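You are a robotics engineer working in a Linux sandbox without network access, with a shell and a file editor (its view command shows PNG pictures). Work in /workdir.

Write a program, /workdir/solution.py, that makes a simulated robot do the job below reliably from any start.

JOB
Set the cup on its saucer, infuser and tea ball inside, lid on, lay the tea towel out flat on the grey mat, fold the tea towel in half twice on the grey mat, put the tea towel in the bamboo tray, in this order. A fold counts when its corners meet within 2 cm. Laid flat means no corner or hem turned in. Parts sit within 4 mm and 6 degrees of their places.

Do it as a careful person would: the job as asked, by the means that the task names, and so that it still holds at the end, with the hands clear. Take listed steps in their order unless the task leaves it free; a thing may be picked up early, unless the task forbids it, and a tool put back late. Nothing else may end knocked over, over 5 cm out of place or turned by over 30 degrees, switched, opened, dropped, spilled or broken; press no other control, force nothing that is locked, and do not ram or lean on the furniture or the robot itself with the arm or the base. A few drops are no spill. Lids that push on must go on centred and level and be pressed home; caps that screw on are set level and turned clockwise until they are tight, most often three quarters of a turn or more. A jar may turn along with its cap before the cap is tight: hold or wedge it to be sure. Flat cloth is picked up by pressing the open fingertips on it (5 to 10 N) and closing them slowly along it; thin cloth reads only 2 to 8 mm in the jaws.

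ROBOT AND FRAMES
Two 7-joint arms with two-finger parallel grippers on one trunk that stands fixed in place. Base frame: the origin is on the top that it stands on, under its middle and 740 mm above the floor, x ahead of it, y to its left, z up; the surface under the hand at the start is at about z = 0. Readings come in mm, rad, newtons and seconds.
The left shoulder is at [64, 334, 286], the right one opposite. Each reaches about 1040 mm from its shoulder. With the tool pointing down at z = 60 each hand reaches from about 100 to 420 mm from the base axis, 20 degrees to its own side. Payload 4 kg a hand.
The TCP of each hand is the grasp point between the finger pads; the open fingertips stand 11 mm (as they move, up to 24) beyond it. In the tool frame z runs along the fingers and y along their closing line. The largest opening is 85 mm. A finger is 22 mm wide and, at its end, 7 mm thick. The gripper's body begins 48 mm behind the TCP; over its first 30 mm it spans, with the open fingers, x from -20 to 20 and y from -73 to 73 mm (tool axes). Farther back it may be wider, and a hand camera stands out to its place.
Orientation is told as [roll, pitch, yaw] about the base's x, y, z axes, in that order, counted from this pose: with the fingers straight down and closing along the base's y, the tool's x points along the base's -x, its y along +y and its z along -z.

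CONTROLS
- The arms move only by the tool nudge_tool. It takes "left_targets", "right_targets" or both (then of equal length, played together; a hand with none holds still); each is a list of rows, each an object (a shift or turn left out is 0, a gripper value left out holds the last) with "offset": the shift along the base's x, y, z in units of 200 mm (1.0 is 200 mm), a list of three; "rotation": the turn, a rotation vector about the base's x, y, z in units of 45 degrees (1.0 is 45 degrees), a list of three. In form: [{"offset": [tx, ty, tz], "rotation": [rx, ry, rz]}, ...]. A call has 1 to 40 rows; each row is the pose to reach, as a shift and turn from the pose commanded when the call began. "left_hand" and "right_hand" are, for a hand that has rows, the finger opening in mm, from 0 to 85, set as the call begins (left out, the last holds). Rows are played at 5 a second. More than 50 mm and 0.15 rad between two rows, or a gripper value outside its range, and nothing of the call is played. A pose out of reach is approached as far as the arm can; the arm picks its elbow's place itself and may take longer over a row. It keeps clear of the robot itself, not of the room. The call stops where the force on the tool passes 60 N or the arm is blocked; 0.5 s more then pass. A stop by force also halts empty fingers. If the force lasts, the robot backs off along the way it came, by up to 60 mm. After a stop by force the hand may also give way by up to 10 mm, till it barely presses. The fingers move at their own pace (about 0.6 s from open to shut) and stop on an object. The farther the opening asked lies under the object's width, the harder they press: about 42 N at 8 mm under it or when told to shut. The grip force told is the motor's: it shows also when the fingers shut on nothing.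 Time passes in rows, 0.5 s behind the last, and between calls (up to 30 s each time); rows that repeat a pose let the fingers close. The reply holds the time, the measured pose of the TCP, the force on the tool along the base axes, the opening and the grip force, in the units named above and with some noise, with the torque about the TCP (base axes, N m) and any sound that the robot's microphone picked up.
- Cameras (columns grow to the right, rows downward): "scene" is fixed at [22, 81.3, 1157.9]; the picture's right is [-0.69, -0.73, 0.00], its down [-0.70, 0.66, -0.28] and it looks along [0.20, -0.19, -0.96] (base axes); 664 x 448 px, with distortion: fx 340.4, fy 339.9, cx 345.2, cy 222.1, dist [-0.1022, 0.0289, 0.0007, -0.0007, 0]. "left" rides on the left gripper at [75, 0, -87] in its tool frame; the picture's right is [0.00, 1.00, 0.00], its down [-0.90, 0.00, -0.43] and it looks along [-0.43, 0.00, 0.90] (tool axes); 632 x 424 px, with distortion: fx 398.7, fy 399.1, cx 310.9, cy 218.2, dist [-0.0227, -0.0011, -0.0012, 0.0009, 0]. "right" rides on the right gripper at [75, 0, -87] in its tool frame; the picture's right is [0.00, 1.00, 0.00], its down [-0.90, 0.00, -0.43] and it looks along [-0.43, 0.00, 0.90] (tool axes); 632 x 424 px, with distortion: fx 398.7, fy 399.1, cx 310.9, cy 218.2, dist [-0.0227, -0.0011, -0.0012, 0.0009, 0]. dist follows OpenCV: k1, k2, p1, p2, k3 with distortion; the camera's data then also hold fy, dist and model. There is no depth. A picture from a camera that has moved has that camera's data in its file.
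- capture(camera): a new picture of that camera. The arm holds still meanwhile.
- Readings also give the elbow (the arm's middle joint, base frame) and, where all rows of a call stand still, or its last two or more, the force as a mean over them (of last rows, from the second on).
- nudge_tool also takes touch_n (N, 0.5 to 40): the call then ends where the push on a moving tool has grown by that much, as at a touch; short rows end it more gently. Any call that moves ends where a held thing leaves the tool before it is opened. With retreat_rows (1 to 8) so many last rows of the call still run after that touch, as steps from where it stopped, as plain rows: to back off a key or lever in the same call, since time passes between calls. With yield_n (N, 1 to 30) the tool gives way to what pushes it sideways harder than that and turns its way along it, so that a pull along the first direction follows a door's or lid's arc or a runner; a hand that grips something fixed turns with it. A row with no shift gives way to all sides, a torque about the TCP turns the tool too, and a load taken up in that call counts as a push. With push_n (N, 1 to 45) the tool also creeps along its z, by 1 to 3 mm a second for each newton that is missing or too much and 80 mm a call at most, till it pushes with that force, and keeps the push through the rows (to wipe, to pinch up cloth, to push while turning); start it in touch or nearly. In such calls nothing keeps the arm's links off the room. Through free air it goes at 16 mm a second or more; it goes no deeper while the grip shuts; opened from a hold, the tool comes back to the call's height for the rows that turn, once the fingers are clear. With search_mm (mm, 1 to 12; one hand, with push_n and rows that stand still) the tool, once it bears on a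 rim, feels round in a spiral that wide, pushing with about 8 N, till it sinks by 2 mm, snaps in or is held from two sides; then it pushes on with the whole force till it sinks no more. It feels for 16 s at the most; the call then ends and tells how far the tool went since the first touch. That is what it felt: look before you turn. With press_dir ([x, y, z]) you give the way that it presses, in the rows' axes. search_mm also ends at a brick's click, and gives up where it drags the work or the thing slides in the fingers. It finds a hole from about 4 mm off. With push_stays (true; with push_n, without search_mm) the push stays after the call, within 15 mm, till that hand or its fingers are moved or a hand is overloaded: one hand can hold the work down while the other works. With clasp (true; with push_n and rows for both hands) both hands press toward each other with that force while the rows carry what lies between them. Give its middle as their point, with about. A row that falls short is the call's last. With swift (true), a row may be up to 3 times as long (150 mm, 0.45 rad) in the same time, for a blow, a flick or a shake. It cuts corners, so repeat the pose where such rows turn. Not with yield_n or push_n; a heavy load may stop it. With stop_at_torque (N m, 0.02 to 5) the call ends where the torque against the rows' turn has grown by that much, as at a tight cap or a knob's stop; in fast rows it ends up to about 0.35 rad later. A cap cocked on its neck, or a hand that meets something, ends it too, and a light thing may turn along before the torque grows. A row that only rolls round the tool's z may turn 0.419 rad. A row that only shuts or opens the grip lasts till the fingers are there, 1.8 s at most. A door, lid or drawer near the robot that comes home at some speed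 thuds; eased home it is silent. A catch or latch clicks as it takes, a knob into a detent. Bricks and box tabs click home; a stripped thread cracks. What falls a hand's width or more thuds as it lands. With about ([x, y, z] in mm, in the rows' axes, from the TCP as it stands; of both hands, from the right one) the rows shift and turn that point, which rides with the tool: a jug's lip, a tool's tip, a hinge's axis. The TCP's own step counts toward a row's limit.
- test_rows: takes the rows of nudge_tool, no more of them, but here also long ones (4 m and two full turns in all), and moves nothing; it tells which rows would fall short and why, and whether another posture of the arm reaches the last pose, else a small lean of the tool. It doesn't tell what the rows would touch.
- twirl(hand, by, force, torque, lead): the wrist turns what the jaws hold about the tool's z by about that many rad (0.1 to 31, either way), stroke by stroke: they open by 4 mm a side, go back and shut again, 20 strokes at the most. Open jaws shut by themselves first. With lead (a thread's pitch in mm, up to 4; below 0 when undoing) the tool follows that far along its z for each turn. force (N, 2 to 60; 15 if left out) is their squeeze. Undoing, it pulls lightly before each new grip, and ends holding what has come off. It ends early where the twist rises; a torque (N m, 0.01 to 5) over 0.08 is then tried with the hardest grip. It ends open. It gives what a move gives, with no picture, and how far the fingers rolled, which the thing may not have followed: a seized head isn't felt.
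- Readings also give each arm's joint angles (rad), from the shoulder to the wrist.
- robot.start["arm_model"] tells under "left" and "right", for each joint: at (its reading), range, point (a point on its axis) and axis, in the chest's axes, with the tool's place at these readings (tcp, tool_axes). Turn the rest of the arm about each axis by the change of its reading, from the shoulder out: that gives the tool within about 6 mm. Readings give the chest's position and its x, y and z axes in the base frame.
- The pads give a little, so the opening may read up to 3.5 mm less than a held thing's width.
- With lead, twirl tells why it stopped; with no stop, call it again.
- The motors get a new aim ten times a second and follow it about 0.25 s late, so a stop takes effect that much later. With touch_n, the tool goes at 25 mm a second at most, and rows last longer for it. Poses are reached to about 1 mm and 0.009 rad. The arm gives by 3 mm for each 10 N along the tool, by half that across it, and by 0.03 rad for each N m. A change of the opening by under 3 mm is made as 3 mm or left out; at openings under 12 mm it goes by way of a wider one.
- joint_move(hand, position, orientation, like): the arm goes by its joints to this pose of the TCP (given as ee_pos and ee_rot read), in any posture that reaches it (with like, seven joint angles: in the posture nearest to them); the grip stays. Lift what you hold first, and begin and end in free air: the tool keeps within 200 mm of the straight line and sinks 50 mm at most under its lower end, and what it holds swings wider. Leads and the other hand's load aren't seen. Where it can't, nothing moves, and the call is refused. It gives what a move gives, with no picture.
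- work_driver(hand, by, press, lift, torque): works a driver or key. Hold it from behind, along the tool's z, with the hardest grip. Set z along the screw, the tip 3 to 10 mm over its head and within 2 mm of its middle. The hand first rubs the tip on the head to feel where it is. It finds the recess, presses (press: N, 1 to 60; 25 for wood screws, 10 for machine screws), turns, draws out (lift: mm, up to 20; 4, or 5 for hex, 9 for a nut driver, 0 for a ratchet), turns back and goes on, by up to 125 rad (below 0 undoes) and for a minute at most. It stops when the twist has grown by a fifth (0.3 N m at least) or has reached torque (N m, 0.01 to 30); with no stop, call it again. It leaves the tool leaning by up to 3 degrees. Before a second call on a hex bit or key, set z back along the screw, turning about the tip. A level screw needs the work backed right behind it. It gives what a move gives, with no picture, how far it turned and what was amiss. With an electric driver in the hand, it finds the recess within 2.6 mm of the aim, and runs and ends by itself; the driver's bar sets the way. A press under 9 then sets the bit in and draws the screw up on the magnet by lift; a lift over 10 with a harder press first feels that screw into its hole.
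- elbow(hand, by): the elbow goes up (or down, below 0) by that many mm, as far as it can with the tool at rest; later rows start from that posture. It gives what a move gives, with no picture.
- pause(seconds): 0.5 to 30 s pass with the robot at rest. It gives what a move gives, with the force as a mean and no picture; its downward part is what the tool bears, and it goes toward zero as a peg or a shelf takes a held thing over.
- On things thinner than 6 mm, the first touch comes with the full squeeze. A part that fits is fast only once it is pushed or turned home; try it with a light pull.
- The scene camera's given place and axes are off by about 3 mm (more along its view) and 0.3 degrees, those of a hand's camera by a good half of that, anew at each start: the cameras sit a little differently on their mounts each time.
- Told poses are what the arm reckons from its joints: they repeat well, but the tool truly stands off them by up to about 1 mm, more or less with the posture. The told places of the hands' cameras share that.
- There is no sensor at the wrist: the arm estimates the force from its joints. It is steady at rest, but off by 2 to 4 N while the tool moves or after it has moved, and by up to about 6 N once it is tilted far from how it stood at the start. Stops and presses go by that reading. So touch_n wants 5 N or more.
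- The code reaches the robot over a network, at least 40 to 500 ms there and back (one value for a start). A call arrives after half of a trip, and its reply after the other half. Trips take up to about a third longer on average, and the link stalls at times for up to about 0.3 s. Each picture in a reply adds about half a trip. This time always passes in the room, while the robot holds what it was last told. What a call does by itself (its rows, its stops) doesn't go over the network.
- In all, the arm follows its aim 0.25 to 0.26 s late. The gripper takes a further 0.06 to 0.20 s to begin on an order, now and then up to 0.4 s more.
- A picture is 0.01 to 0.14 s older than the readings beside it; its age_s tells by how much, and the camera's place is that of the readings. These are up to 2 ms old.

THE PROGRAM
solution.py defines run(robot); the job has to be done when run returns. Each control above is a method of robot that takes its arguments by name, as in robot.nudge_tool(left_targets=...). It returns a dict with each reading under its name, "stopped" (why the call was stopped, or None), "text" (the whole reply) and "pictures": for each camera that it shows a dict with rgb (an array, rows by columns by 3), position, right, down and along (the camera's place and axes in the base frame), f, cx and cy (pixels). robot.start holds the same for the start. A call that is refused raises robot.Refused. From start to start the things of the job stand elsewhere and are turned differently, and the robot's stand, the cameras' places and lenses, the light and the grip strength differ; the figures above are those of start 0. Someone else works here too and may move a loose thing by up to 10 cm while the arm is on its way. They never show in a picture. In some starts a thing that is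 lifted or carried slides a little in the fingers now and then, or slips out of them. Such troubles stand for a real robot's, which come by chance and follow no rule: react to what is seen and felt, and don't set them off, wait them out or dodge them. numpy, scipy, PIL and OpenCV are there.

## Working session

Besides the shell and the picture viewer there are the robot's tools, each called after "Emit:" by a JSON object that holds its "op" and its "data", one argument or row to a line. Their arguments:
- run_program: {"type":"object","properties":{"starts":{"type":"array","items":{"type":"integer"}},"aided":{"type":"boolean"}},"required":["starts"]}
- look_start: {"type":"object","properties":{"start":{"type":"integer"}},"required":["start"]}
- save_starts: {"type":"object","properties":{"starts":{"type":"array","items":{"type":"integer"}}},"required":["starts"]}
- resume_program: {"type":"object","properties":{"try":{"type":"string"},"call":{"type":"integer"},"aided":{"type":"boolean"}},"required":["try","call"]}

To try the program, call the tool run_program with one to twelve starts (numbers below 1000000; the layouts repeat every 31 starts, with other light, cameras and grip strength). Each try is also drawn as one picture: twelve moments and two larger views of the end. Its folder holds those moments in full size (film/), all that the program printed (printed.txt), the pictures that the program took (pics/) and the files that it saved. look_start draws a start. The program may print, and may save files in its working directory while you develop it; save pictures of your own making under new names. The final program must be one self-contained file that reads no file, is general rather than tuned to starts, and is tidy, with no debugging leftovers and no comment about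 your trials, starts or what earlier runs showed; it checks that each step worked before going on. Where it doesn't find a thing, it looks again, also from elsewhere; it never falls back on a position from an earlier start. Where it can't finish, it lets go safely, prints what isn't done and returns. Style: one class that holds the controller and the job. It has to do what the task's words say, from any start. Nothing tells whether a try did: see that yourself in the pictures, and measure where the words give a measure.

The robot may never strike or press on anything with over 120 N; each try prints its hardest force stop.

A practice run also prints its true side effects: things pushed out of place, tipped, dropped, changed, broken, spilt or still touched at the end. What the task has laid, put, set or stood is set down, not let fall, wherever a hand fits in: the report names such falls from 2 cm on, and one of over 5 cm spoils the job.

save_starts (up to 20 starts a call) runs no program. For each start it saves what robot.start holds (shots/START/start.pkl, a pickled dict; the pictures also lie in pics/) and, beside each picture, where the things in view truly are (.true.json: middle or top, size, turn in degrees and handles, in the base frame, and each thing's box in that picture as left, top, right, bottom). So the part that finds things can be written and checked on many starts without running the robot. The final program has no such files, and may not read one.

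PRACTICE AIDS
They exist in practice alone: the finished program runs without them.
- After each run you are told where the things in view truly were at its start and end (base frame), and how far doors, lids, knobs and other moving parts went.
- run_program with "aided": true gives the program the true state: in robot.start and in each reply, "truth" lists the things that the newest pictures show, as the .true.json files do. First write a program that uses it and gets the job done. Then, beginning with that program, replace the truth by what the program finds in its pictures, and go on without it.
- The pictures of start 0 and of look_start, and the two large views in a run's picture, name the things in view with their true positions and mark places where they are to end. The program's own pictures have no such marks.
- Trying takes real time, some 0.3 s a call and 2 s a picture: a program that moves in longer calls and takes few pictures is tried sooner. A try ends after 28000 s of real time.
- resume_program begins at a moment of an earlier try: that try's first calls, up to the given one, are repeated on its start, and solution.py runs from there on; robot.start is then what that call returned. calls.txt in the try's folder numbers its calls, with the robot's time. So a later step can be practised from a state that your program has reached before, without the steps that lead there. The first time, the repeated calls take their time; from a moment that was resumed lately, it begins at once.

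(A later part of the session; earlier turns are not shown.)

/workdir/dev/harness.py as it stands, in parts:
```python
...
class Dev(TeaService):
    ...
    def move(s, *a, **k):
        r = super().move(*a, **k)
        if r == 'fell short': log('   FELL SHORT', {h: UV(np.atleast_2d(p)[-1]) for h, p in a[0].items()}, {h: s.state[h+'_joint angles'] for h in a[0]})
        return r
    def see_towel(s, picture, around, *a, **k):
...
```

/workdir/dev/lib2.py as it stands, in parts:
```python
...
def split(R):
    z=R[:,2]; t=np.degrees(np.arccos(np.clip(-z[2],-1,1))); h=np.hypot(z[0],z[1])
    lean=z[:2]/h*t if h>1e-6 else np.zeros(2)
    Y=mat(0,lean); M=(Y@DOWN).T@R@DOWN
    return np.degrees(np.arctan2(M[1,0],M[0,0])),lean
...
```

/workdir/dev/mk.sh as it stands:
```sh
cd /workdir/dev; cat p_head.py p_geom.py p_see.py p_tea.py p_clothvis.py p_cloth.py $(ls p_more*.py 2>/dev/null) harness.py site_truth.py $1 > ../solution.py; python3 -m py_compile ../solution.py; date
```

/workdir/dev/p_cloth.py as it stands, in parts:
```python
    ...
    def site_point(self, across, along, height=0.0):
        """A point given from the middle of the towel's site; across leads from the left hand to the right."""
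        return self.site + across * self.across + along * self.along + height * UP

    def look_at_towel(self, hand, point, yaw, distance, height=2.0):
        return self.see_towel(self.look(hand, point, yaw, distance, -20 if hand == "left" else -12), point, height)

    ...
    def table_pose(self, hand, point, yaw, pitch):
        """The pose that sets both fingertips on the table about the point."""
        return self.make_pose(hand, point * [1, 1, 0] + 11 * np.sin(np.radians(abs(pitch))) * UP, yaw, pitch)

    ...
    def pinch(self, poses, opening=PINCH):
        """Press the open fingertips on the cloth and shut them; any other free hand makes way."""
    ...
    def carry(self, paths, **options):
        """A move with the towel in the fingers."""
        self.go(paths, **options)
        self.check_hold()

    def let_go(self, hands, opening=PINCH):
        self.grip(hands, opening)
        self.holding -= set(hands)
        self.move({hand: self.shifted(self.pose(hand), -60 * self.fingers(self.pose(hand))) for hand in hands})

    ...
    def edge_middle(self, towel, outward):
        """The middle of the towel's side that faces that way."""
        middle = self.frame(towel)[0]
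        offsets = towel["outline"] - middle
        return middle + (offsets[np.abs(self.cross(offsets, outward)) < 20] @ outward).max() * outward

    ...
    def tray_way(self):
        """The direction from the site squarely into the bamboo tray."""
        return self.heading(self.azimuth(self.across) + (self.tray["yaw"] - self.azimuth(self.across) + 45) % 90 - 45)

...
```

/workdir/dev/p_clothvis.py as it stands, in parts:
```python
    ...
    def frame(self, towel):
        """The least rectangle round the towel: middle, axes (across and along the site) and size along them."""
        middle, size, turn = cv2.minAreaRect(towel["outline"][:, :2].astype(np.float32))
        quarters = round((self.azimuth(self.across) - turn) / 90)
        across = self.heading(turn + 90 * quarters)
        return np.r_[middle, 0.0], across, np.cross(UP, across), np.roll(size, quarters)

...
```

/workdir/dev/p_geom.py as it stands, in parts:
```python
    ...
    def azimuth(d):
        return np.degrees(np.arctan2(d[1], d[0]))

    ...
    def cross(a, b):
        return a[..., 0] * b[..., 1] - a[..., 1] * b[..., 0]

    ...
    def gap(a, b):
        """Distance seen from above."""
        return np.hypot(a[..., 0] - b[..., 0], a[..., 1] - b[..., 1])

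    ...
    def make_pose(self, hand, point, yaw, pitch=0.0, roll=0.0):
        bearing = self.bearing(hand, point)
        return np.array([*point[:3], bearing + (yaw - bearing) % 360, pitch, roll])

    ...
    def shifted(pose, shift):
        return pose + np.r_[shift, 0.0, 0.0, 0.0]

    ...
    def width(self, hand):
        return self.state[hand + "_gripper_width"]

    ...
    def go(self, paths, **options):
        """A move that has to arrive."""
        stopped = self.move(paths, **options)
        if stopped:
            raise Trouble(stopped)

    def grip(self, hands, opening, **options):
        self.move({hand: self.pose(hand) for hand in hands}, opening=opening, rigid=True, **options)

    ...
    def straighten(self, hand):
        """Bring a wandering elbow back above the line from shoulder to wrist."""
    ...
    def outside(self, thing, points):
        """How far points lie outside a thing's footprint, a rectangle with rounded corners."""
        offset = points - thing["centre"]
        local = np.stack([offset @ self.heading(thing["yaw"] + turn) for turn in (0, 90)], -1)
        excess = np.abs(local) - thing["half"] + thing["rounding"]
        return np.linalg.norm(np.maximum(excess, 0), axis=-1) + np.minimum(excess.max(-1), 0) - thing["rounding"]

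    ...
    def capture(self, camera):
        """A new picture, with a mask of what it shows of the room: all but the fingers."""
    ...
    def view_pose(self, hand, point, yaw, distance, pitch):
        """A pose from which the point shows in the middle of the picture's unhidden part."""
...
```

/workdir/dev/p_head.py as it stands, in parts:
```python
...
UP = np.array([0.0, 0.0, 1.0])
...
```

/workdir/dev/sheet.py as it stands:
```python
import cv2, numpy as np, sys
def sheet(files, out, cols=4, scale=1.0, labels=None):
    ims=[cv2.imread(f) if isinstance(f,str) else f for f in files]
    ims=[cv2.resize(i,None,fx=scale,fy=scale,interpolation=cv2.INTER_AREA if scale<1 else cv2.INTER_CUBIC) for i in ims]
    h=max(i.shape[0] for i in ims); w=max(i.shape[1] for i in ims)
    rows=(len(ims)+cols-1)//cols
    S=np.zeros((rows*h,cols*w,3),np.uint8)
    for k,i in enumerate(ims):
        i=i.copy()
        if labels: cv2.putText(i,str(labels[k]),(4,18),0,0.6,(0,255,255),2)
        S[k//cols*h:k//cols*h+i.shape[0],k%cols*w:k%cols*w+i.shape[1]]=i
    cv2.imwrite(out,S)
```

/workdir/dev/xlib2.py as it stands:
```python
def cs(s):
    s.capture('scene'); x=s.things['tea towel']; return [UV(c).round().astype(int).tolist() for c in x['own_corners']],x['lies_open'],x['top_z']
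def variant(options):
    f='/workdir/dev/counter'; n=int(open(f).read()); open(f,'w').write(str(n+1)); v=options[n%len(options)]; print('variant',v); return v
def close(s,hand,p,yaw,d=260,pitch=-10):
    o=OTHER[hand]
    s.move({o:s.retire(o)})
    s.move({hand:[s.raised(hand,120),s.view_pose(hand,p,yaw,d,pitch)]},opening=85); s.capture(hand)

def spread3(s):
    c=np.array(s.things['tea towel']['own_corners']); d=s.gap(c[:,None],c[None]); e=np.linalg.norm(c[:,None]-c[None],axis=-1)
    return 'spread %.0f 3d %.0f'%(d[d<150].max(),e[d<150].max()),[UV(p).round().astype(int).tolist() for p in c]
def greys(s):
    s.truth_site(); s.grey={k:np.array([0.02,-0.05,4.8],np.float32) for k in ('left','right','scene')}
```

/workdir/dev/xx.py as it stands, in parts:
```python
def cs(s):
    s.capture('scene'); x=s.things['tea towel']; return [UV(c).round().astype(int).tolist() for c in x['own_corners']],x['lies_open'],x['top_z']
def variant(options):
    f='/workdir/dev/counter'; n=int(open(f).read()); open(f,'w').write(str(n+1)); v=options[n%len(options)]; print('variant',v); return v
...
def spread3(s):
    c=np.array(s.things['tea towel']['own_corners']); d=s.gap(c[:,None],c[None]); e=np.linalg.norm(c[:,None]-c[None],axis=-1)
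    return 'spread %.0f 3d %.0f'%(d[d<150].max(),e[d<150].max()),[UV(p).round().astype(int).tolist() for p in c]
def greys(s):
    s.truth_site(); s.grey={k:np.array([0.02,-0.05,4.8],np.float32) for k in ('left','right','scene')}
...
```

View /workdir/dev/o.png

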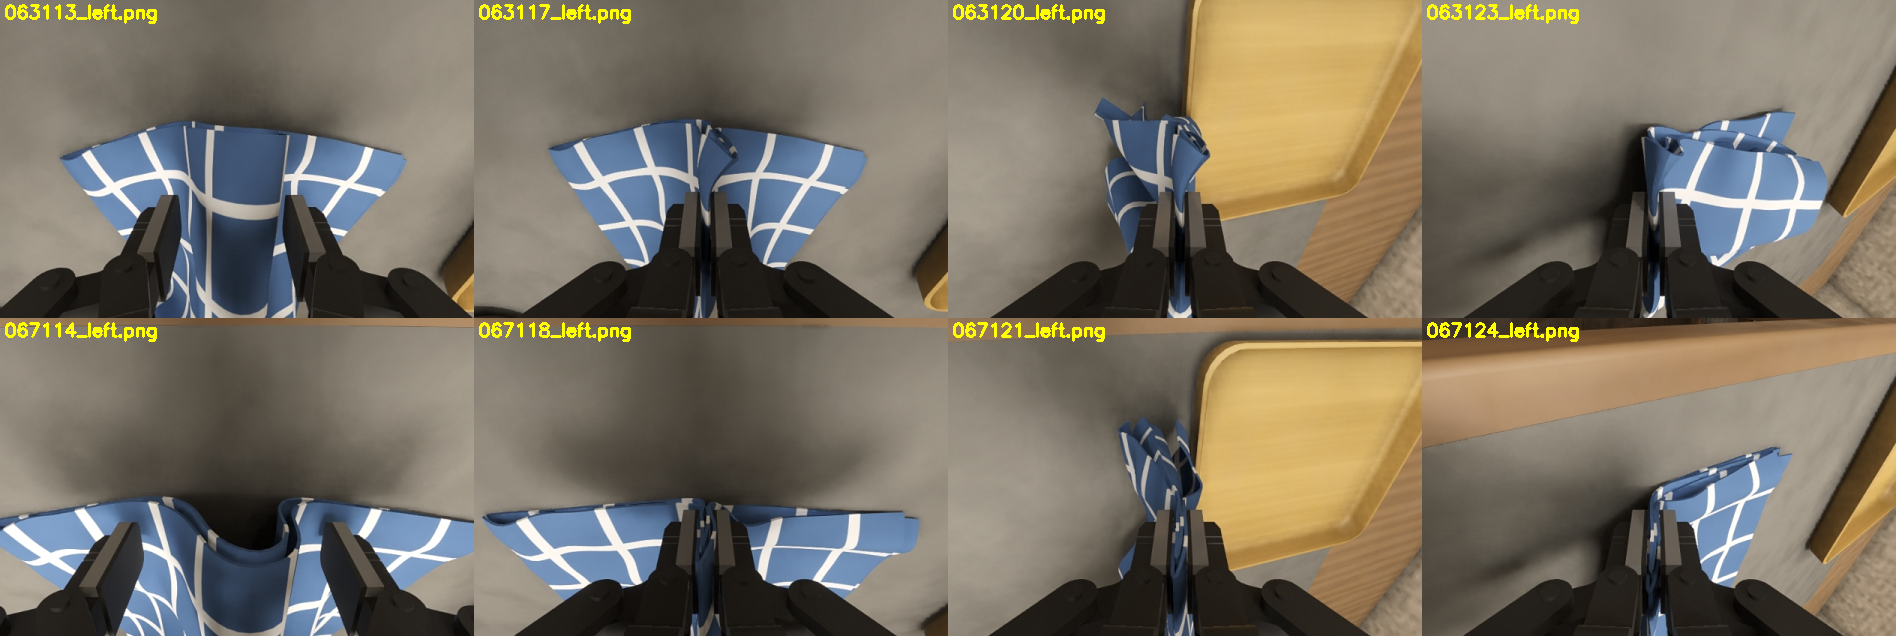

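```bash
cd /workdir/dev; cat > x9.py <<'E'
def tow(s, stack, inside=44, W=54, z=50, end=28, off=15, push=5):
    middle, across, along, size = s.frame(stack); way=s.tray_way()
    pose = s.table_pose("right", s.edge_middle(stack,across) - inside*across+off*along, s.azimuth(across)-90,0)
    s.pinch({"right": pose}, W); print('w',s.width('right'),s.pose('right')[2],cs(s)); s.capture('right')
    def course(*places):
        return [s.make_pose("right", s.tray["centre"] + ahead * way + off*along+height * UP, s.azimuth(way)-90) for ahead, height in places]
    s.go({'left':s.view_pose('left',s.tray['centre']-130*way+30*UP,s.azimuth(way)-60,330,40)},opening=85)
    s.carry({"right": course((-230,25),(-170, z))}, step=15); print(cs(s)); s.capture('left')
    s.carry({"right": course((-70, z))}, step=15); print(cs(s)); s.capture('left')
    s.carry({"right": course((-10, 28), (end, 16))}, step=15); print(cs(s)); s.capture('left')
    s.move({'right':s.shifted(s.pose('right'),-15*UP)},step=4,touch_n=5,rigid=True)
    for w in (25,40,W+4): s.grip(['right'],w,hold=1,push_n=push)
    print(cs(s)); s.capture('right')
    s.let_go(["right"], W+4)
    t = s.look_at_towel("right", s.tray["centre"], s.azimuth(way) - 90, 370, 14)
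    print(spread3(s),s.frame(t)[3],s.things['tea towel']['top_z'],s.outside(s.tray,t['outline']).max())
def experiment(s):
    greys(s)
    t=s.see_towel(s.capture('right'),s.site_point(-40,70),10); print(cs(s))
    tow(s,t,**variant([dict()]))
E
cat xlib2.py x9.py > xx.py; bash mk.sh xx.py; echo 0 > counter; cat ../runs/087_start1/printed.txt; tail -3 ../runs/067_start1/calls.txt
```

```text
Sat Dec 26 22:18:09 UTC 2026
variant {'W': 38, 'off': -10, 'inside': 5, 'z': 70, 'pitch': 20}
w 2.9 ([[373, 117, 1], [385, 117, 5], [364, 118, 8], [368, 117, 3]], 0.25, 31.0)
([[439, 108, 1], [470, 112, 5], [426, 108, 2], [431, 108, 1]], 0.22, 85.0)
([[534, 117, 1], [544, 124, 15], [503, 105, 2], [515, 110, 1]], 0.2, 89.0)
([[610, 152, 5], [656, 119, 5], [609, 104, 10], [609, 125, 6]], 0.22, 47.0)
('spread 56 3d 56', [[612, 151, 5], [655, 115, 5], [610, 103, 10], [610, 124, 5]]) [156.3 167.9] 45.0 -21.14227416800513
102 233.9 s capture
103 237.9 s nudge_tool
104 238.2 s capture
```

Emit:
{"op": "resume_program", "data": {
  "try": "067_start1",
  "call": 104,
  "aided": true
}}

```text
start 1: the program ran to its end; ended at 281 s after 29 calls; force stops 0; side effects: none; picture: runs/089_start1/film.png
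truly, at the start (base frame, mm): wooden saucer middle [117.0, -133.0, 8.0], turned -60.0 degrees; tall tea cup middle [160.0, 39.0, 39.0], turned 42.0 degrees; tea infuser middle [99.0, 108.0, 29.0], turned 42.0 degrees; tea ball middle [170.0, 171.0, 16.0], turned 42.0 degrees; tea cup lid middle [231.0, 103.0, 19.0], turned 42.0 degrees; tea towel middle [531.0, -667.0, 18.0], its own corners [[549.0, -780.0, 1.0], [497.0, -696.0, 3.0], [507.0, -511.0, 1.0], [498.0, -713.0, 6.0]], 20% lying open; grey mat top [300.0, -223.0, 0.0], turned 135.0 degrees; towel basket top [629.0, -344.0, 4.0], turned 134.0 degrees; bamboo tray middle [629.0, -344.0, 14.0], turned 134.0 degrees
truly, at the end (base frame, mm): wooden saucer middle [117.0, -133.0, 8.0], turned -60.0 degrees; tall tea cup middle [160.0, 39.0, 39.0], turned 42.0 degrees; tea infuser middle [99.0, 108.0, 29.0], turned 42.0 degrees; tea ball middle [170.0, 171.0, 16.0], turned 42.0 degrees; tea cup lid middle [231.0, 103.0, 19.0], turned 42.0 degrees; tea towel middle [563.0, -258.0, 18.0], its own corners [[558.0, -141.0, 1.0], [702.0, -288.0, 5.0], [617.0, -192.0, 1.0], [538.0, -150.0, 1.0]], 36% lying open; grey mat top [300.0, -223.0, 0.0], turned 135.0 degrees; towel basket top [629.0, -343.0, 4.0], turned 134.0 degrees; bamboo tray middle [629.0, -343.0, 14.0], turned 134.0 degrees; black tray middle [164.0, 103.0, 7.0], turned 132.0 degrees
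([[420, 280, 1], [419, 280, 5], [431, 276, 9], [425, 279, 3]], 0.27, 16.0)
variant {}
w 10.9 4.400347998759003 ([[416, 278, 1], [419, 274, 5], [430, 269, 1], [421, 276, 1]], 0.23, 27.0)
([[431, 281, 2], [537, 276, 15], [496, 327, 5], [438, 281, 4]], 0.33, 60.0)
([[433, 281, 1], [637, 272, 16], [503, 332, 1], [448, 277, 1]], 0.34, 64.0)
([[496, 293, 4], [704, 286, 5], [573, 303, 1], [489, 274, 1]], 0.36, 47.0)
([[494, 295, 1], [702, 292, 5], [572, 301, 1], [487, 275, 1]], 0.36, 46.0)
('spread 128 3d 128', [[494, 295, 1], [700, 293, 5], [572, 301, 1], [486, 274, 1]]) [245.8 184.2] 46.0 91.91333298399994
```

```bash
cd /workdir/dev; cat > lastpics.py <<'E'
import sys,glob
from sheet import sheet
d=glob.glob(f'/workdir/runs/{sys.argv[1]}*')[0]; n=int(sys.argv[2])
fs=[f for f in sorted(glob.glob(d+'/pics/*.png')) if 'scene' not in f and '/000_' not in f][-n:]
sheet(fs,'o.png',int(sys.argv[3]) if len(sys.argv)>3 else 3,float(sys.argv[4]) if len(sys.argv)>4 else 0.8,[f.split('/')[-1][:-4] for f in fs])
E
python3 lastpics.py 089 6; cut -c1-150 ../runs/089_start1/log.txt | grep -v cap | head -12
```

```text
site [396.4 128.4   0. ]
   seen 1 whole True area 0.246 [([413, 102], 0.52)]
#3 t=242.4  R[382.  209.7 149.9] tw189 [-0.  0.] w54.4 F[0 0 0] E[343. -40. 673.]
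#4 t=244.0  R[382.3 208.8  11.8] tw189 [0. 0.] w54.4 F[ 0  0 -1] E[364.  53. 617.]
#5 t=245.9  R[382.5 209.1   0.7] tw189 [-0. -0.] w54.4 F[-1  0  3] E[368.  60. 611.] stopped in row 5 (right hand): the force on the tool changed by a
#6 t=249.1  R[383.7 210.8   4.4] tw189 [-0. -0.] w10.9 F[ 1 -1  8] E[368.  57. 613.]
#9 t=254.3  L[479.3 345.5 150.2] tw293 [40.  0.] w85.1 F[ 0 -2 -1]
#10 t=257.4  R[517.8 218.3  46.1] tw210 [ 0. -0.] w10.4 F[-1  0  0] E[443.  20. 610.]
#13 t=260.8  R[620.1 216.6  49.2] tw219 [0. 0.] w10.4 F[0 1 0] E[494.  11. 584.]
#16 t=264.5  R[716.8 216.4  16.2] tw226 [-0. -0.] w10.4 F[ 0  0 -1] E[552.  15. 527.]
#19 t=267.4  R[717.9 216.7   8.7] tw227 [ 0. -0.] w10.4 F[-1 -1  1] E[555.  16. 522.] stopped in row 4 (right hand): the force on the tool changed by 
#20 t=268.8  R[717.4 215.8   6.7] tw227 [ 0. -0.] w25.6 F[-1 -1  1] E[556.  17. 522.]
```

View /workdir/dev/o.png

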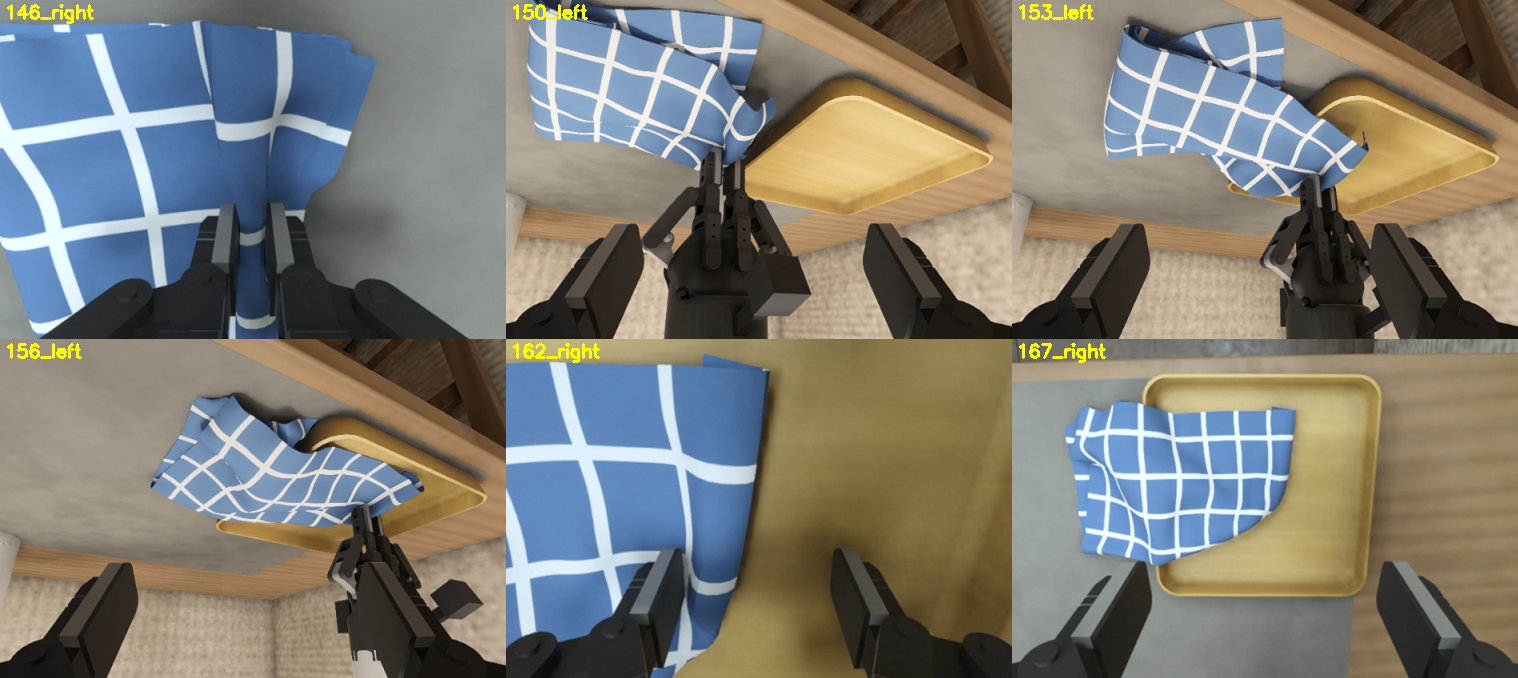

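```bash
cd /workdir/dev; cat > x9.py <<'E'
def scoop(s, hand, edge, out, inside=40, W=48, drop=5.0, push=9, steps=(38,28,18)):
    """edge point, outward dir."""
    anchor = edge - inside*out
    def at(w):
        p=s.table_pose(hand, anchor+w/2*out, s.azimuth(out)-90, 0); p[5]=-min(np.degrees(np.arctan2(drop,w+10)),10); return p
    pose=at(W)
    s.go({hand: s.shifted(pose,150*UP)},opening=W); s.straighten(hand); s.go({hand: s.shifted(pose,14*UP)})
    s.holding.add(hand)
    s.move({hand: s.shifted(pose,-10*UP)},step=5,rigid=True,touch_n=6)
    for w in steps:
        p=at(w); p[2]=s.pose(hand)[2]
        s.move({hand:p},step=2,rigid=True,opening=w,push_n=push); s.capture(hand)
    s.grip([hand],0,hold=1,push_n=push)
def tow(s, stack, z=50, end=60, off=15, **k):
    middle, across, along, size = s.frame(stack); way=s.tray_way()
    scoop(s,'right',s.edge_middle(stack,across)+off*along,across,**k)
    print('w',s.width('right'),s.pose('right')[2],cs(s)); s.capture('right')
    def course(*places):
        return [s.make_pose("right", s.tray["centre"] + ahead * way + off*along+height * UP, s.azimuth(way)-90) for ahead, height in places]
    s.go({'left':s.view_pose('left',s.tray['centre']-170*way+20*UP,s.azimuth(way)-60,300,40)},opening=85)
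    s.carry({"right": course((-220,25),(-160, z))}, step=15); print(cs(s)); s.capture('left')
    c=np.array(s.things['tea towel']['own_corners'])
    if s.gap(c[:,None],c[None]).max()>60: return
    s.carry({"right": course((-70, z))}, step=15); print(cs(s)); s.capture('left')
    s.carry({"right": course((-10, 28), (end, 14))}, step=15); print(cs(s)); s.capture('left')
    s.move({'right':s.shifted(s.pose('right'),-15*UP)},step=4,touch_n=5,rigid=True)
    s.let_go(["right"], 30)
    t = s.look_at_towel("right", s.tray["centre"], s.azimuth(way) - 90, 370, 14)
    print(spread3(s),s.frame(t)[3],s.things['tea towel']['top_z'],s.outside(s.tray,t['outline']).max())
def experiment(s):
    greys(s)
    t=s.see_towel(s.capture('right'),s.site_point(-40,70),10); print(cs(s))
    tow(s,t,**variant([dict()]))
E
cat xlib2.py x9.py > xx.py; bash mk.sh xx.py; echo 0 > counter
```

```text
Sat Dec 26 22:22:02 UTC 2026
```

Emit:
{"op": "resume_program", "data": {
  "try": "067_start1",
  "call": 104,
  "aided": true
}}

```text
start 1: the program ran to its end; ended at 267 s after 18 calls; force stops 0; side effects: blue towel is still touched; picture: runs/090_start1/film.png
truly, at the start (base frame, mm): wooden saucer middle [117.0, -133.0, 8.0], turned -60.0 degrees; tall tea cup middle [160.0, 39.0, 39.0], turned 42.0 degrees; tea infuser middle [99.0, 108.0, 29.0], turned 42.0 degrees; tea ball middle [170.0, 171.0, 16.0], turned 42.0 degrees; tea cup lid middle [231.0, 103.0, 19.0], turned 42.0 degrees; tea towel middle [531.0, -667.0, 18.0], its own corners [[549.0, -780.0, 1.0], [497.0, -696.0, 3.0], [507.0, -511.0, 1.0], [498.0, -713.0, 6.0]], 20% lying open; grey mat top [300.0, -223.0, 0.0], turned 135.0 degrees; towel basket top [629.0, -344.0, 4.0], turned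 134.0 degrees; bamboo tray middle [629.0, -344.0, 14.0], turned 134.0 degrees
truly, at the end (base frame, mm): wooden saucer middle [117.0, -133.0, 8.0], turned -60.0 degrees; tall tea cup middle [160.0, 39.0, 39.0], turned 42.0 degrees; tea infuser middle [99.0, 108.0, 29.0], turned 42.0 degrees; tea ball middle [170.0, 171.0, 16.0], turned 42.0 degrees; tea cup lid middle [231.0, 103.0, 19.0], turned 42.0 degrees; tea towel middle [457.0, -168.0, 14.0], its own corners [[506.0, -112.0, 2.0], [590.0, -195.0, 49.0], [592.0, -198.0, 51.0], [506.0, -124.0, 2.0]], 33% lying open; grey mat top [300.0, -223.0, 0.0], turned 135.0 degrees; towel basket top [629.0, -344.0, 4.0], turned 134.0 degrees; bamboo tray middle [629.0, -344.0, 14.0], turned 134.0 degrees
([[420, 280, 1], [419, 280, 5], [431, 276, 9], [425, 279, 3]], 0.27, 16.0)
variant {}
w 4.0 2.8184065935218037 ([[421, 274, 1], [423, 267, 2], [430, 263, 1], [424, 260, 3]], 0.25, 30.0)
([[437, 279, 2], [555, 279, 49], [559, 279, 50], [445, 270, 2]], 0.33, 72.0)
```

```bash
cd /workdir/dev; python3 lastpics.py 090 8 4 0.75; cut -c1-150 ../runs/090_start1/log.txt | grep -v cap | head -12
```

```text
site [396.4 128.4   0. ]
   seen 1 whole True area 0.246 [([413, 102], 0.5)]
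#3 t=242.4  R[409.7 207.3 150.8] tw193 [-0. -5.] w48.3 F[-1 -1  0] E[361. -38. 669.]
#4 t=243.9  R[410.  206.3  13.7] tw194 [ 0. -5.] w48.3 F[0 0 0] E[400.  42. 613.]
#5 t=245.7  R[411.1 206.5  -0.3] tw194 [-0. -5.] w48.3 F[0 0 0] E[405.  52. 605.] stopped in row 5 (right hand): the force on the tool changed by as m
#6 t=247.1  R[407.3 207.2   1. ] tw193 [-0. -5.] w39.2 F[ 2 -5  8] E[406.  50. 605.]
#8 t=249.3  R[401.9 208.    1.9] tw192 [ 0. -7.] w29.6 F[ 4 -5  9] E[413.  48. 604.]
#10 t=251.4  R[396.  207.6   2.7] tw191 [ -0. -10.] w19.5 F[ 5 -4  8] E[429.  42. 601.]
#12 t=257.9  R[392.5 207.5   2.8] tw191 [  0. -11.] w4.0 F[1 0 9] E[431.  42. 600.]
#15 t=262.6  L[452.1 323.1 125.4] tw295 [40. -0.] w85.1 F[-2 -2  0]
#16 t=266.0  R[528.7 218.1  45.3] tw211 [-0.  0.] w3.5 F[-2  1 -1] E[434.  27. 609.]
real 99
```

View /workdir/dev/o.png

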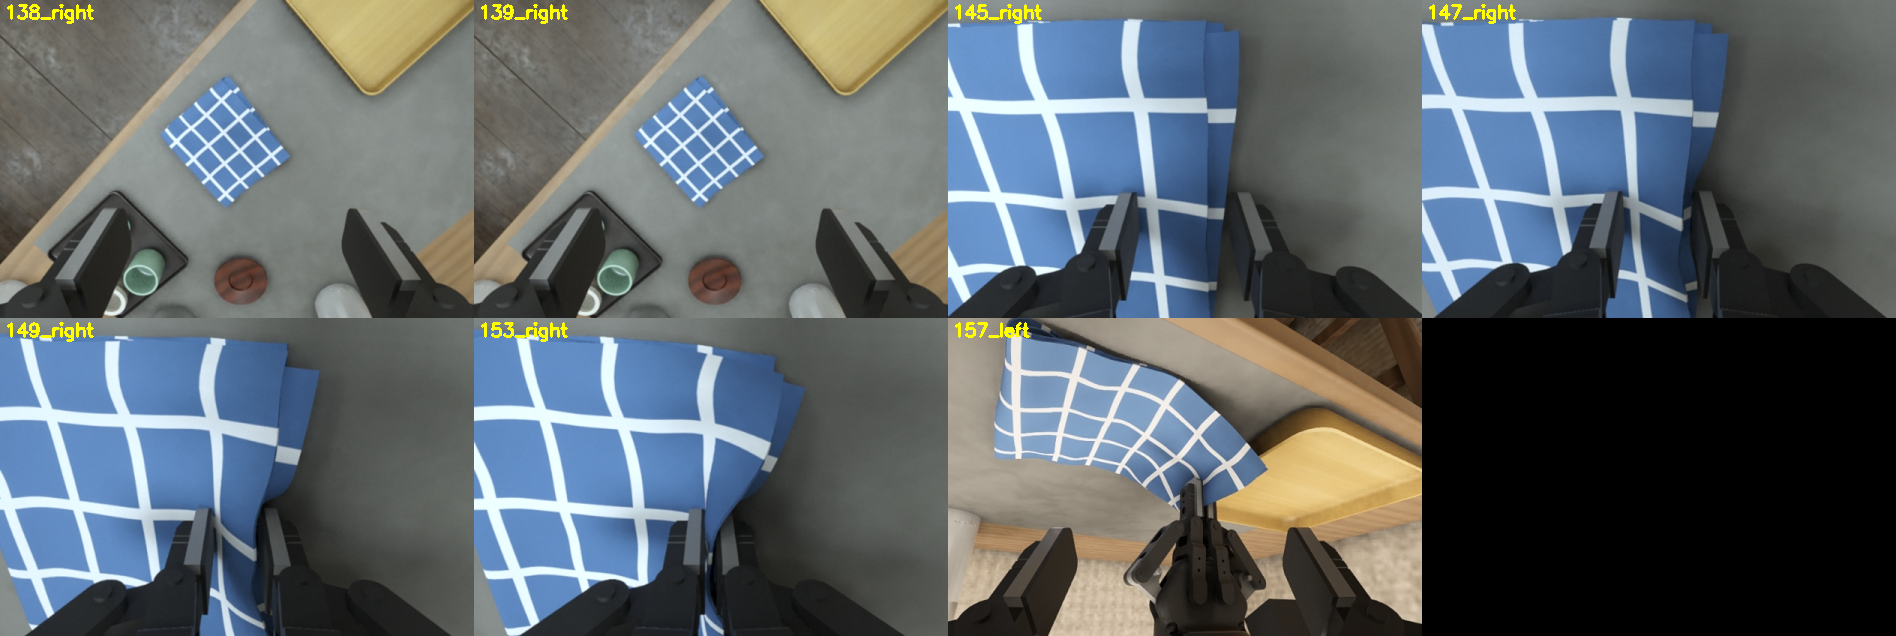

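```bash
cd /workdir/runs; for d in 069* 07* 080* 081* 082* 084* 085* 086*; do echo "== $d"; cut -c1-170 $d/printed.txt; done; cat ../dev/y1.py ../dev/y2.py ../dev/y3.py | head -90
```

```text
== 069_start1
variant {}
w 10.4 ([[410, 280, 1], [408, 279, 5], [419, 276, 10], [416, 279, 3]], 0.25, 19.0)
([[480, 262, 35], [511, 270, 55], [415, 262, 1], [419, 241, 1]], 0.15, 196.0)
([[624, 269, 8], [658, 289, 14], [513, 203, 1], [511, 163, 3]], 0.32, 51.0)
('spread 129 3d 129', [[624, 269, 5], [658, 289, 15], [513, 203, 1], [510, 163, 2]]) [280.8 155.2] 49.0 53.612115669861595
== 070_start1
variant ('to_tray', {'inside': 22, 'W': 62})
w 3.2 ([[404, 279, 1], [402, 279, 5], [414, 275, 8], [409, 278, 3]], 0.22, 30.0)
([[445, 247, 41], [492, 272, 70], [495, 274, 56], [465, 248, 37]], 0.08, 205.0)
([[625, 284, 6], [676, 283, 5], [648, 288, 5], [629, 286, 5]], 0.24, 44.0)
('spread 52 3d 52', [[624, 284, 7], [676, 283, 5], [648, 287, 5], [629, 285, 5]]) [161.8 179.3] 36.0 -16.44435814908539
== 071_start1
variant ('by_apex', {})
w 4.0 ([[404, 263, 1], [403, 263, 5], [414, 259, 9], [410, 262, 3]], 0.24, 20.0) 223.79341210945
([[446, 53, 49], [479, 44, 58], [479, 27, 46], [457, 53, 41]], 0.1, 251.0)
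([[596, 179, 6], [628, 160, 8], [636, 136, 9], [602, 161, 5]], 0.28, 26.0)
('spread 59 3d 59', [[595, 178, 6], [628, 160, 7], [636, 136, 8], [602, 161, 5]]) [200.7 167.8] 28.0 -7.077828500123772
== 072_start1
variant ('to_tray', {'inside': 22, 'W': 62})
w 3.2 ([[403, 281, 1], [400, 281, 5], [414, 278, 8], [409, 280, 2]], 0.23, 32.0)
([[736, 19, 47], [738, -11, 75], [742, -13, 60], [739, 4, 46]], 0.08, 210.0)
([[718, 130, 5], [766, 152, 15], [756, 138, 7], [755, 129, 5]], 0.24, 34.0)
('spread 52 3d 52', [[718, 130, 5], [767, 150, 10], [756, 138, 7], [756, 128, 5]]) [166.9 150.8] 35.0 -32.46893251623921
== 073_start1
variant ('to_tray', {'inside': 17, 'W': 52, 'off': 15})
w 4.5 ([[405, 284, 1], [397, 284, 5], [415, 281, 10], [411, 282, 3]], 0.24, 38.0)
([[780, -5, 56], [752, -40, 80], [769, -32, 68], [767, -12, 40]], 0.09, 207.0)
([[786, 141, 6], [771, 155, 14], [779, 146, 12], [783, 130, 8]], 0.25, 39.0)
('spread 28 3d 29', [[786, 142, 6], [774, 157, 13], [779, 147, 12], [784, 131, 8]]) [179.9 154. ] 40.0 -22.101147609133477
== 074_start1
variant ('by_middle', {})
w 10.9 ([[414, 278, 1], [407, 274, 6], [417, 272, 4], [414, 276, 3]], 0.18, 35.0)
([[426, 273, 1], [394, 203, 44], [429, 267, 9], [426, 272, 3]], 0.18, 125.0)
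([[504, 274, 2], [729, 213, 5], [540, 269, 1], [466, 247, 1]], 0.32, 48.0)
([[494, 276, 3], [751, 218, 5], [540, 270, 1], [460, 244, 1]], 0.34, 44.0)
('spread 85 3d 85', [[493, 275, 3], [750, 218, 5], [541, 271, 1], [460, 244, 1]]) [255.1 182.6] 45.0 100.64378092581796
== 075_start1
variant ('by_middle', {'turn': 90})
w 6.7 ([[407, 247, 1], [409, 246, 7], [419, 245, 9], [412, 247, 3]], 0.14, 44.0)
([[403, 192, 41], [410, 208, 49], [417, 211, 49], [412, 198, 42]], 0.06, 135.0)
([[747, 202, 5], [745, 228, 6], [754, 231, 9], [750, 214, 5]], 0.11, 56.0)
([[747, 202, 5], [742, 256, 5], [752, 256, 5], [750, 212, 5]], 0.19, 59.0)
('spread 55 3d 55', [[748, 201, 5], [742, 256, 5], [752, 256, 5], [750, 212, 5]]) [152.3 146.1] 60.0 -41.53533550112144
== 076_start1
variant ('by_two', {})
w 7.2 ([[413, 274, 2], [411, 269, 6], [421, 267, 8], [417, 273, 3]], 0.24, 32.0)
room 16.04506721326618
w 11.2 ([[411, 272, 2], [408, 267, 5], [420, 264, 4], [415, 271, 3]], 0.23, 32.0)
half 56.27102106714964
([[431, 242, 64], [452, 237, 104], [445, 239, 86], [436, 235, 65]], 0.14, 219.0)
([[645, 269, 57], [656, 310, 93], [746, 317, 37], [710, 284, 22]], 0.13, 223.0)
([[629, 246, 12], [634, 241, 11], [725, 309, 5], [712, 269, 16]], 0.26, 49.0)
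('spread 113 3d 113', [[622, 248, 5], [626, 242, 7], [718, 308, 5], [704, 269, 15]]) [181.  218.9] 41.0 -1.1358820413723265
== 077_start1
None
([[363, 122, 2], [365, 122, 6], [355, 124, 11], [359, 122, 3]], 0.27, 15.0)
EXC ht'),cs(s)); s.capture('right')
    ~~~~~~~^^^^^^^^^^^^^^^^^^^^
  File "solution.py", line 834, in pinch
    self.check_hold()
    ~~~~~~~~~~~~~~~^^
  File "solution.py", line 838, in check_hold
    raise Trouble("the towel is not in the fingers")
<run_path>.Trouble: the towel is not in the fingers

== 078_start1
variant ('tow', {'inside': 12, 'W': 44})
w 10.4 ([[373, 123, 1], [378, 124, 6], [365, 127, 10], [368, 125, 3]], 0.25, 19.0)
([[490, 120, 1], [503, 117, 4], [482, 122, 6], [486, 121, 2]], 0.24, 58.0)
([[618, 122, 6], [634, 117, 11], [616, 122, 15], [617, 122, 7]], 0.26, 28.0)
('spread 20 3d 20', [[618, 122, 6], [634, 117, 10], [615, 122, 15], [616, 121, 7]]) [149.9 178. ] 26.0 -24.723915358607243
== 079_start1
variant ('tow_apex', {})
None
([[421, -116, 1], [424, -115, 6], [413, -113, 10], [416, -115, 3]], 0.27, 15.0)
w 2.4 ([[440, -106, 2], [443, -105, 6], [431, -103, 10], [435, -105, 3]], 0.26, 23.0)
([[543, -11, 2], [546, -6, 6], [534, -5, 9], [538, -11, 3]], 0.23, 56.0)
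([[653, 98, 6], [650, 120, 11], [640, 118, 14], [646, 104, 11]], 0.26, 26.0)
('spread 22 3d 24', [[653, 98, 6], [651, 117, 11], [641, 116, 14], [646, 102, 10]]) [153.9 185.3] 30.0 -13.46008692641199
== 080_start1
variant {'inside': 7, 'W': 46, 'lengthwise': True, 'spread': True}
w 4.0 ([[377, 121, 1], [384, 120, 4], [368, 123, 6], [372, 122, 2]], 0.23, 26.0)
([[503, 121, 1], [515, 118, 6], [493, 117, 2], [498, 119, 2]], 0.17, 64.0)
([[641, 109, 10], [646, 101, 13], [632, 96, 15], [644, 97, 8]], 0.21, 39.0)
('spread 16 3d 18', [[641, 105, 5], [638, 99, 12], [627, 97, 11], [641, 96, 5]]) [146.6 179.2] 38.0 -17.88739427161518
== 081_start1
variant {'inside': 17, 'W': 52}
w 3.5 ([[378, 123, 2], [388, 124, 6], [375, 127, 11], [373, 124, 3]], 0.23, 39.0)
([[505, 107, 1], [522, 113, 10], [508, 114, 10], [504, 108, 5]], 0.22, 79.0)
([[629, 109, 8], [650, 115, 11], [639, 115, 15], [633, 108, 10]], 0.25, 46.0)
('spread 21 3d 22', [[629, 108, 8], [649, 115, 11], [638, 115, 15], [633, 108, 10]]) [148.5 178.2] 29.0 -27.94918698653231
== 082_start1
variant {'inside': 12, 'W': 60, 'lengthwise': True, 'spread': True, 'off': -15}
w 6.7 ([[376, 120, 1], [379, 120, 4], [366, 122, 7], [371, 121, 2]], 0.22, 28.0)
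([[507, 107, 1], [511, 107, 3], [498, 106, 8], [502, 106, 2]], 0.17, 65.0)
([[636, 103, 5], [648, 100, 9], [632, 99, 9], [630, 100, 7]], 0.2, 35.0)
('spread 14 3d 14', [[631, 102, 5], [638, 98, 9], [625, 98, 12], [624, 99, 7]]) [154.6 164.7] 33.0 -18.89077373988384
== 084_start1
([[420, 280, 1], [419, 280, 5], [431, 276, 9], [425, 279, 3]], 0.27, 16.0)
variant {}
w 9.9 ([[438, 272, 1], [439, 265, 4], [448, 260, 4], [443, 262, 2]], 0.24, 25.0)
([[479, 283, 2], [624, 255, 12], [619, 247, 5], [488, 279, 1]], 0.36, 69.0)
([[523, 284, 1], [723, 245, 5], [711, 242, 10], [556, 278, 2]], 0.41, 34.0)
('spread 34 3d 34', [[523, 284, 1], [723, 245, 5], [711, 240, 10], [556, 278, 2]]) [256.9 187. ] 31.0 51.97430293071679
== 085_start1
([[420, 280, 1], [419, 280, 5], [431, 276, 9], [425, 279, 3]], 0.27, 16.0)
variant {'inside': 14, 'W': 46, 'off': 15}
w 2.9 ([[443, 277, 2], [443, 265, 7], [452, 262, 2], [448, 276, 3]], 0.25, 30.0)
([[489, 285, 1], [643, 277, 51], [651, 277, 45], [495, 284, 1]], 0.35, 73.0)
([[500, 295, 3], [776, 275, 13], [780, 276, 8], [500, 292, 1]], 0.46, 38.0)
('spread 4 3d 5', [[500, 295, 3], [775, 284, 8], [779, 283, 5], [500, 292, 1]]) [274.7 188. ] 31.0 66.24111175280669
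== 086_start1
variant {'off': -10}
w 6.1 ([[373, 117, 2], [385, 115, 4], [366, 119, 9], [368, 117, 3]], 0.24, 27.0)
([[443, 132, 1], [461, 136, 5], [435, 131, 5], [438, 131, 2]], 0.16, 99.0)
([[510, 141, 1], [542, 136, 10], [501, 138, 3], [503, 140, 2]], 0.16, 104.0)
([[613, 135, 5], [648, 112, 5], [607, 122, 12], [608, 126, 8]], 0.22, 46.0)
('spread 39 3d 39', [[612, 136, 5], [641, 109, 5], [606, 124, 13], [607, 127, 8]]) [156.2 166.3] 39.0 -27.642627409351547
def T(s,n):
    s.capture('scene'); return s.things[n]
def mv(s,name,target,gz,op,lift,yaw=165,pitch=12,shut=0,stop=None):
    x=s.things[name]; p=np.array(x['centre']); p[2]=gz
    g=s.make_pose('left',p,yaw,pitch)
    s.go({'left':[s.raised('left',150),s.view_pose('left',p,yaw,200,-10)]},opening=85); s.capture('left')
    s.go({'left':[s.shifted(g,90*UP),s.shifted(g,30*UP)]},opening=op)
    print(name,s.move({'left':g},step=10,touch_n=6)); s.grip(['left'],shut,hold=1); print('w',s.width('left')); s.capture('left')
    t=np.array(s.things[target]['centre']); t[2]=gz+lift
    h=s.make_pose('left',t,yaw,pitch)
    s.go({'left':[s.shifted(g,lift*UP),s.shifted(h,75*s.heading(yaw)*0+0*UP)]},step=25); s.capture('left')
    r=s.move({'left':s.shifted(h,-(stop or lift)*UP)},step=4,touch_n=5); print(r and r[:40],s.pose('left'),s.state['left_wrist_force']); s.capture('left')
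    s.grip(['left'],op); s.go({'left':s.shifted(s.pose('left'),70*UP)}); s.go({'left':s.view_pose('left',t*[1,1,0]+60*UP,yaw,240,-10)},opening=85); s.capture('left'); print(s.things[name])
def experiment(s):
    s.truth_site(); s.capture('scene')
    s.go({'right':s.retire('right')})
    c=np.array([190,70,30.])
    for yaw,pitch in ((150,42),(185,45)):
        s.go({'left':[s.raised('left',250),s.view_pose('left',c,yaw,290,pitch)]}); s.capture('left')
    s.go({'left':[s.raised('left',200),s.view_pose('left',np.array(s.things['wooden saucer']['centre']),170,230,30)]}); s.capture('left')
    s.go({'left':[s.raised('left',200)]})
    mv(s,'tall tea cup','wooden saucer',42,80,30)
    mv(s,'tea infuser','tall tea cup',41,76,95)
    mv(s,'tea ball','tea infuser',13,44,115,stop=30)
    mv(s,'tea cup lid','tea infuser',22,36,120)
    s.go({'left':[s.view_pose('left',np.array(s.things['tall tea cup']['centre']),170,260,40)]}); s.capture('left')
G={'tall tea cup':(36,80,5,'wooden saucer',15,28),'tea infuser':(35,76,37,'tall tea cup',75,24),'tea ball':(6.5,46,83,'tea infuser',86,22),'tea cup lid':(16,40,79,'tea infuser',86,34)}
def snap(s,tag,cam='left'):
    p=s.hand_picture(cam) if cam!='scene' else s.capture('scene')
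    pickle.dump(dict(p=p,things=dict(s.things),pose=s.pose('left'),w=s.width('left')),open(f'd{s.n:03d}_{tag}.pkl','wb'))
def mv(s,name):
    gz,op,seat,target,ttop,hov=G[name]
    x=s.things[name]; p=np.array(x['centre']); foot,top=x['foot_top_z']
    def gp(p):
        for pitch in range(10,30,2):
            for yaw in (165,150,135):
                g=s.make_pose('left',np.r_[p[:2],foot+gz+11*np.sin(np.radians(pitch))],yaw,pitch)
                if s.in_reach('left',g): return g
    g=gp(p)
    for k in range(3):
        h=g.copy(); h[2]=top+30
        s.go({'left':[s.raised('left',150),np.r_[h[:2],150,h[3:]],h]},opening=op); snap(s,'pick_'+name.split()[-1])
        s.capture('scene'); q=np.array(s.things[name]['centre'])
        if s.gap(p,q)<2: break
        print('MOVED',name,p,q); p=q; g=gp(p)
    r=s.move({'left':g},step=10,touch_n=6); s.grip(['left'],0,hold=1); w=s.width('left')
    t=np.array(s.things[target]['centre']); hz=g[2]-foot+ttop+hov
    h=np.r_[t[:2],hz,g[3:]]
    r=s.move({'left':[np.r_[g[:2],hz,g[3:]],np.r_[175,0,hz,g[3:]],h]},step=25); snap(s,'place_'+name.split()[-1])
    if r: print('CARRY',name,r)
    s.capture('scene'); q=np.array(s.things[target]['centre']); c=np.array(s.things[name]['centre'])
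    if s.gap(q,t)>2: print('MOVED target',target,t,q); s.go({'left':np.r_[q[:2],h[2:]]},step=25); h[:2]=q[:2]
    log('INHAND',name,c-s.pose('left')[:3]+g[:3]-p,s.things[name]['tilt'])
    e=h.copy(); e[2]=g[2]-foot+seat
    s.go({'left':s.shifted(e,(ttop-seat+5 if name!='tea ball' else 8)*UP)},step=15,rigid=True)
    r=s.move({'left':s.shifted(e,-4*UP)},step=4,touch_n=5,rigid=True); log('SEAT',name,s.pose('left')[:3]-e[:3],bool(r),w,s.width('left'))
    s.grip(['left'],op); s.go({'left':[s.shifted(s.pose('left'),50*UP),s.view_pose('left',np.r_[q[:2],70],165,240,-12)]}); snap(s,'check_'+name.split()[-1])
def experiment(s):
    s.truth_site(); s.site=WW(390,110)
    s.move({h:s.retire(h) for h in HANDS}); snap(s,'scene','scene')
    s.move({'left':s.view_pose('left',WW(390,110),135,570,-20)}); snap(s,'site')
    s.move({'left':s.view_pose('left',np.array([140,30,20.]),165,440,-12),'right':s.view_pose('right',WW(690,80),180,530,-12)}); snap(s,'far','right'); snap(s,'tea')
    for n in G: mv(s,n)
N={'saucer':'wooden saucer','cup':'tall tea cup','infuser':'tea infuser','ball':'tea ball','lid':'tea cup lid'}
def see_part(s,picture,name,near,reach,loose=False):
    r=TeaService.see_part(s,picture,name,near,reach,loose); x=s.things.get(N[name])
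    log('   see',name,reach,'at',r[0],'tilt %.1f match %.2f'%r[1:],'err',x and r[0]-np.r_[x['centre'][:2],x['centre'][2]-PARTS[name]['height']/2],x and x['tilt'])
    return r
Dev.see_part=see_part
def note(s,t): log('!! trouble',t); print('retry:',t)
Dev.note=note
traced('find_parts','pick_up','set_down','put_back','sits_right','line_up')
def experiment(s):
    s.survey_table(); s.find_parts()
    for n in ('cup','infuser','ball','lid'): s.add_part(n)
    s.go({'left':s.retire('left')}); print('DONE')
```

```bash
cd /workdir/dev; cat > x9.py <<'E'
def tow(s, stack, inside=50, W=66, z=52, end=40, off=0, push=5):
    middle, across, along, size = s.frame(stack); way=s.tray_way(); side=np.cross(UP,way)
    pose = s.table_pose("right", s.edge_middle(stack,along) - inside*along+off*across, s.azimuth(along)-90,0)
    s.pinch({"right": pose}, W); print('w',s.width('right'),s.pose('right')[2],cs(s)); s.capture('right')
    def course(*places):
        return [s.make_pose("right", s.tray["centre"] + ahead * way - off*side+height * UP, s.azimuth(way)-90) for ahead, height in places]
    s.go({'left':s.view_pose('left',s.tray['centre']-190*way+20*UP,s.azimuth(way)-50,330,35)},opening=85)
    s.carry({"right": [s.shifted(pose,30*UP)]+course((-230,40),(-170, z))}, step=15); print(cs(s)); s.capture('left')
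    c=np.array(s.things['tea towel']['own_corners'])
    if s.gap(c[:,None],c[None]).max()>70: return
    s.carry({"right": course((-70, z))}, step=15); print(cs(s)); s.capture('left')
    s.carry({"right": course((-10, 30), (end, 16))}, step=15); print(cs(s)); s.capture('left')
    s.move({'right':s.shifted(s.pose('right'),-15*UP)},step=4,touch_n=5,rigid=True)
    for w in (25,45,W+4): s.grip(['right'],w,hold=1,push_n=push)
    print(cs(s)); s.capture('right')
    s.let_go(["right"], W+4)
    t = s.look_at_towel("right", s.tray["centre"], s.azimuth(way) - 90, 370, 14)
    print(spread3(s),s.frame(t)[3],s.things['tea towel']['top_z'],s.outside(s.tray,t['outline']).max())
def experiment(s):
    greys(s)
    t=s.see_towel(s.capture('right'),s.site_point(-40,70),10); print(cs(s))
    tow(s,t,**variant([dict()]))
E
cat xlib2.py x9.py > xx.py; bash mk.sh xx.py; echo 0 > counter
```

```text
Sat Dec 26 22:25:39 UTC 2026
```

Emit:
{"op": "resume_program", "data": {
  "try": "067_start1",
  "call": 104,
  "aided": true
}}

```text
start 1: the program ran to its end; ended at 285 s after 29 calls; force stops 0; side effects: none; picture: runs/091_start1/film.png
truly, at the start (base frame, mm): wooden saucer middle [117.0, -133.0, 8.0], turned -60.0 degrees; tall tea cup middle [160.0, 39.0, 39.0], turned 42.0 degrees; tea infuser middle [99.0, 108.0, 29.0], turned 42.0 degrees; tea ball middle [170.0, 171.0, 16.0], turned 42.0 degrees; tea cup lid middle [231.0, 103.0, 19.0], turned 42.0 degrees; tea towel middle [531.0, -667.0, 18.0], its own corners [[549.0, -780.0, 1.0], [497.0, -696.0, 3.0], [507.0, -511.0, 1.0], [498.0, -713.0, 6.0]], 20% lying open; grey mat top [300.0, -223.0, 0.0], turned 135.0 degrees; towel basket top [629.0, -344.0, 4.0], turned 134.0 degrees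; bamboo tray middle [629.0, -344.0, 14.0], turned 134.0 degrees
truly, at the end (base frame, mm): wooden saucer middle [117.0, -133.0, 8.0], turned -60.0 degrees; tall tea cup middle [160.0, 39.0, 39.0], turned 42.0 degrees; tea infuser middle [99.0, 108.0, 29.0], turned 42.0 degrees; tea ball middle [170.0, 171.0, 16.0], turned 42.0 degrees; tea cup lid middle [231.0, 103.0, 19.0], turned 42.0 degrees; tea towel middle [643.0, -343.0, 13.0], its own corners [[592.0, -374.0, 5.0], [628.0, -418.0, 5.0], [600.0, -398.0, 5.0], [590.0, -380.0, 5.0]], 22% lying open; grey mat top [300.0, -223.0, 0.0], turned 135.0 degrees; towel basket top [629.0, -344.0, 4.0], turned 134.0 degrees; bamboo tray middle [629.0, -344.0, 14.0], turned 134.0 degrees; black tray middle [164.0, 103.0, 7.0], turned 132.0 degrees
([[420, 280, 1], [419, 280, 5], [431, 276, 9], [425, 279, 3]], 0.27, 16.0)
variant {}
w 6.4 4.6017399783991095 ([[408, 269, 1], [395, 270, 29], [411, 274, 5], [412, 271, 3]], 0.18, 46.0)
([[529, 158, 6], [546, 151, 34], [547, 151, 19], [540, 148, 10]], 0.15, 84.0)
([[621, 156, 7], [644, 149, 34], [641, 147, 16], [629, 146, 7]], 0.16, 88.0)
([[689, 155, 6], [733, 144, 5], [711, 139, 5], [692, 148, 6]], 0.17, 56.0)
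([[683, 154, 6], [741, 151, 5], [706, 144, 5], [687, 148, 5]], 0.22, 47.0)
('spread 57 3d 57', [[683, 154, 5], [740, 148, 5], [706, 143, 5], [686, 148, 5]]) [159.6 151.5] 47.0 -15.342253410382682
```

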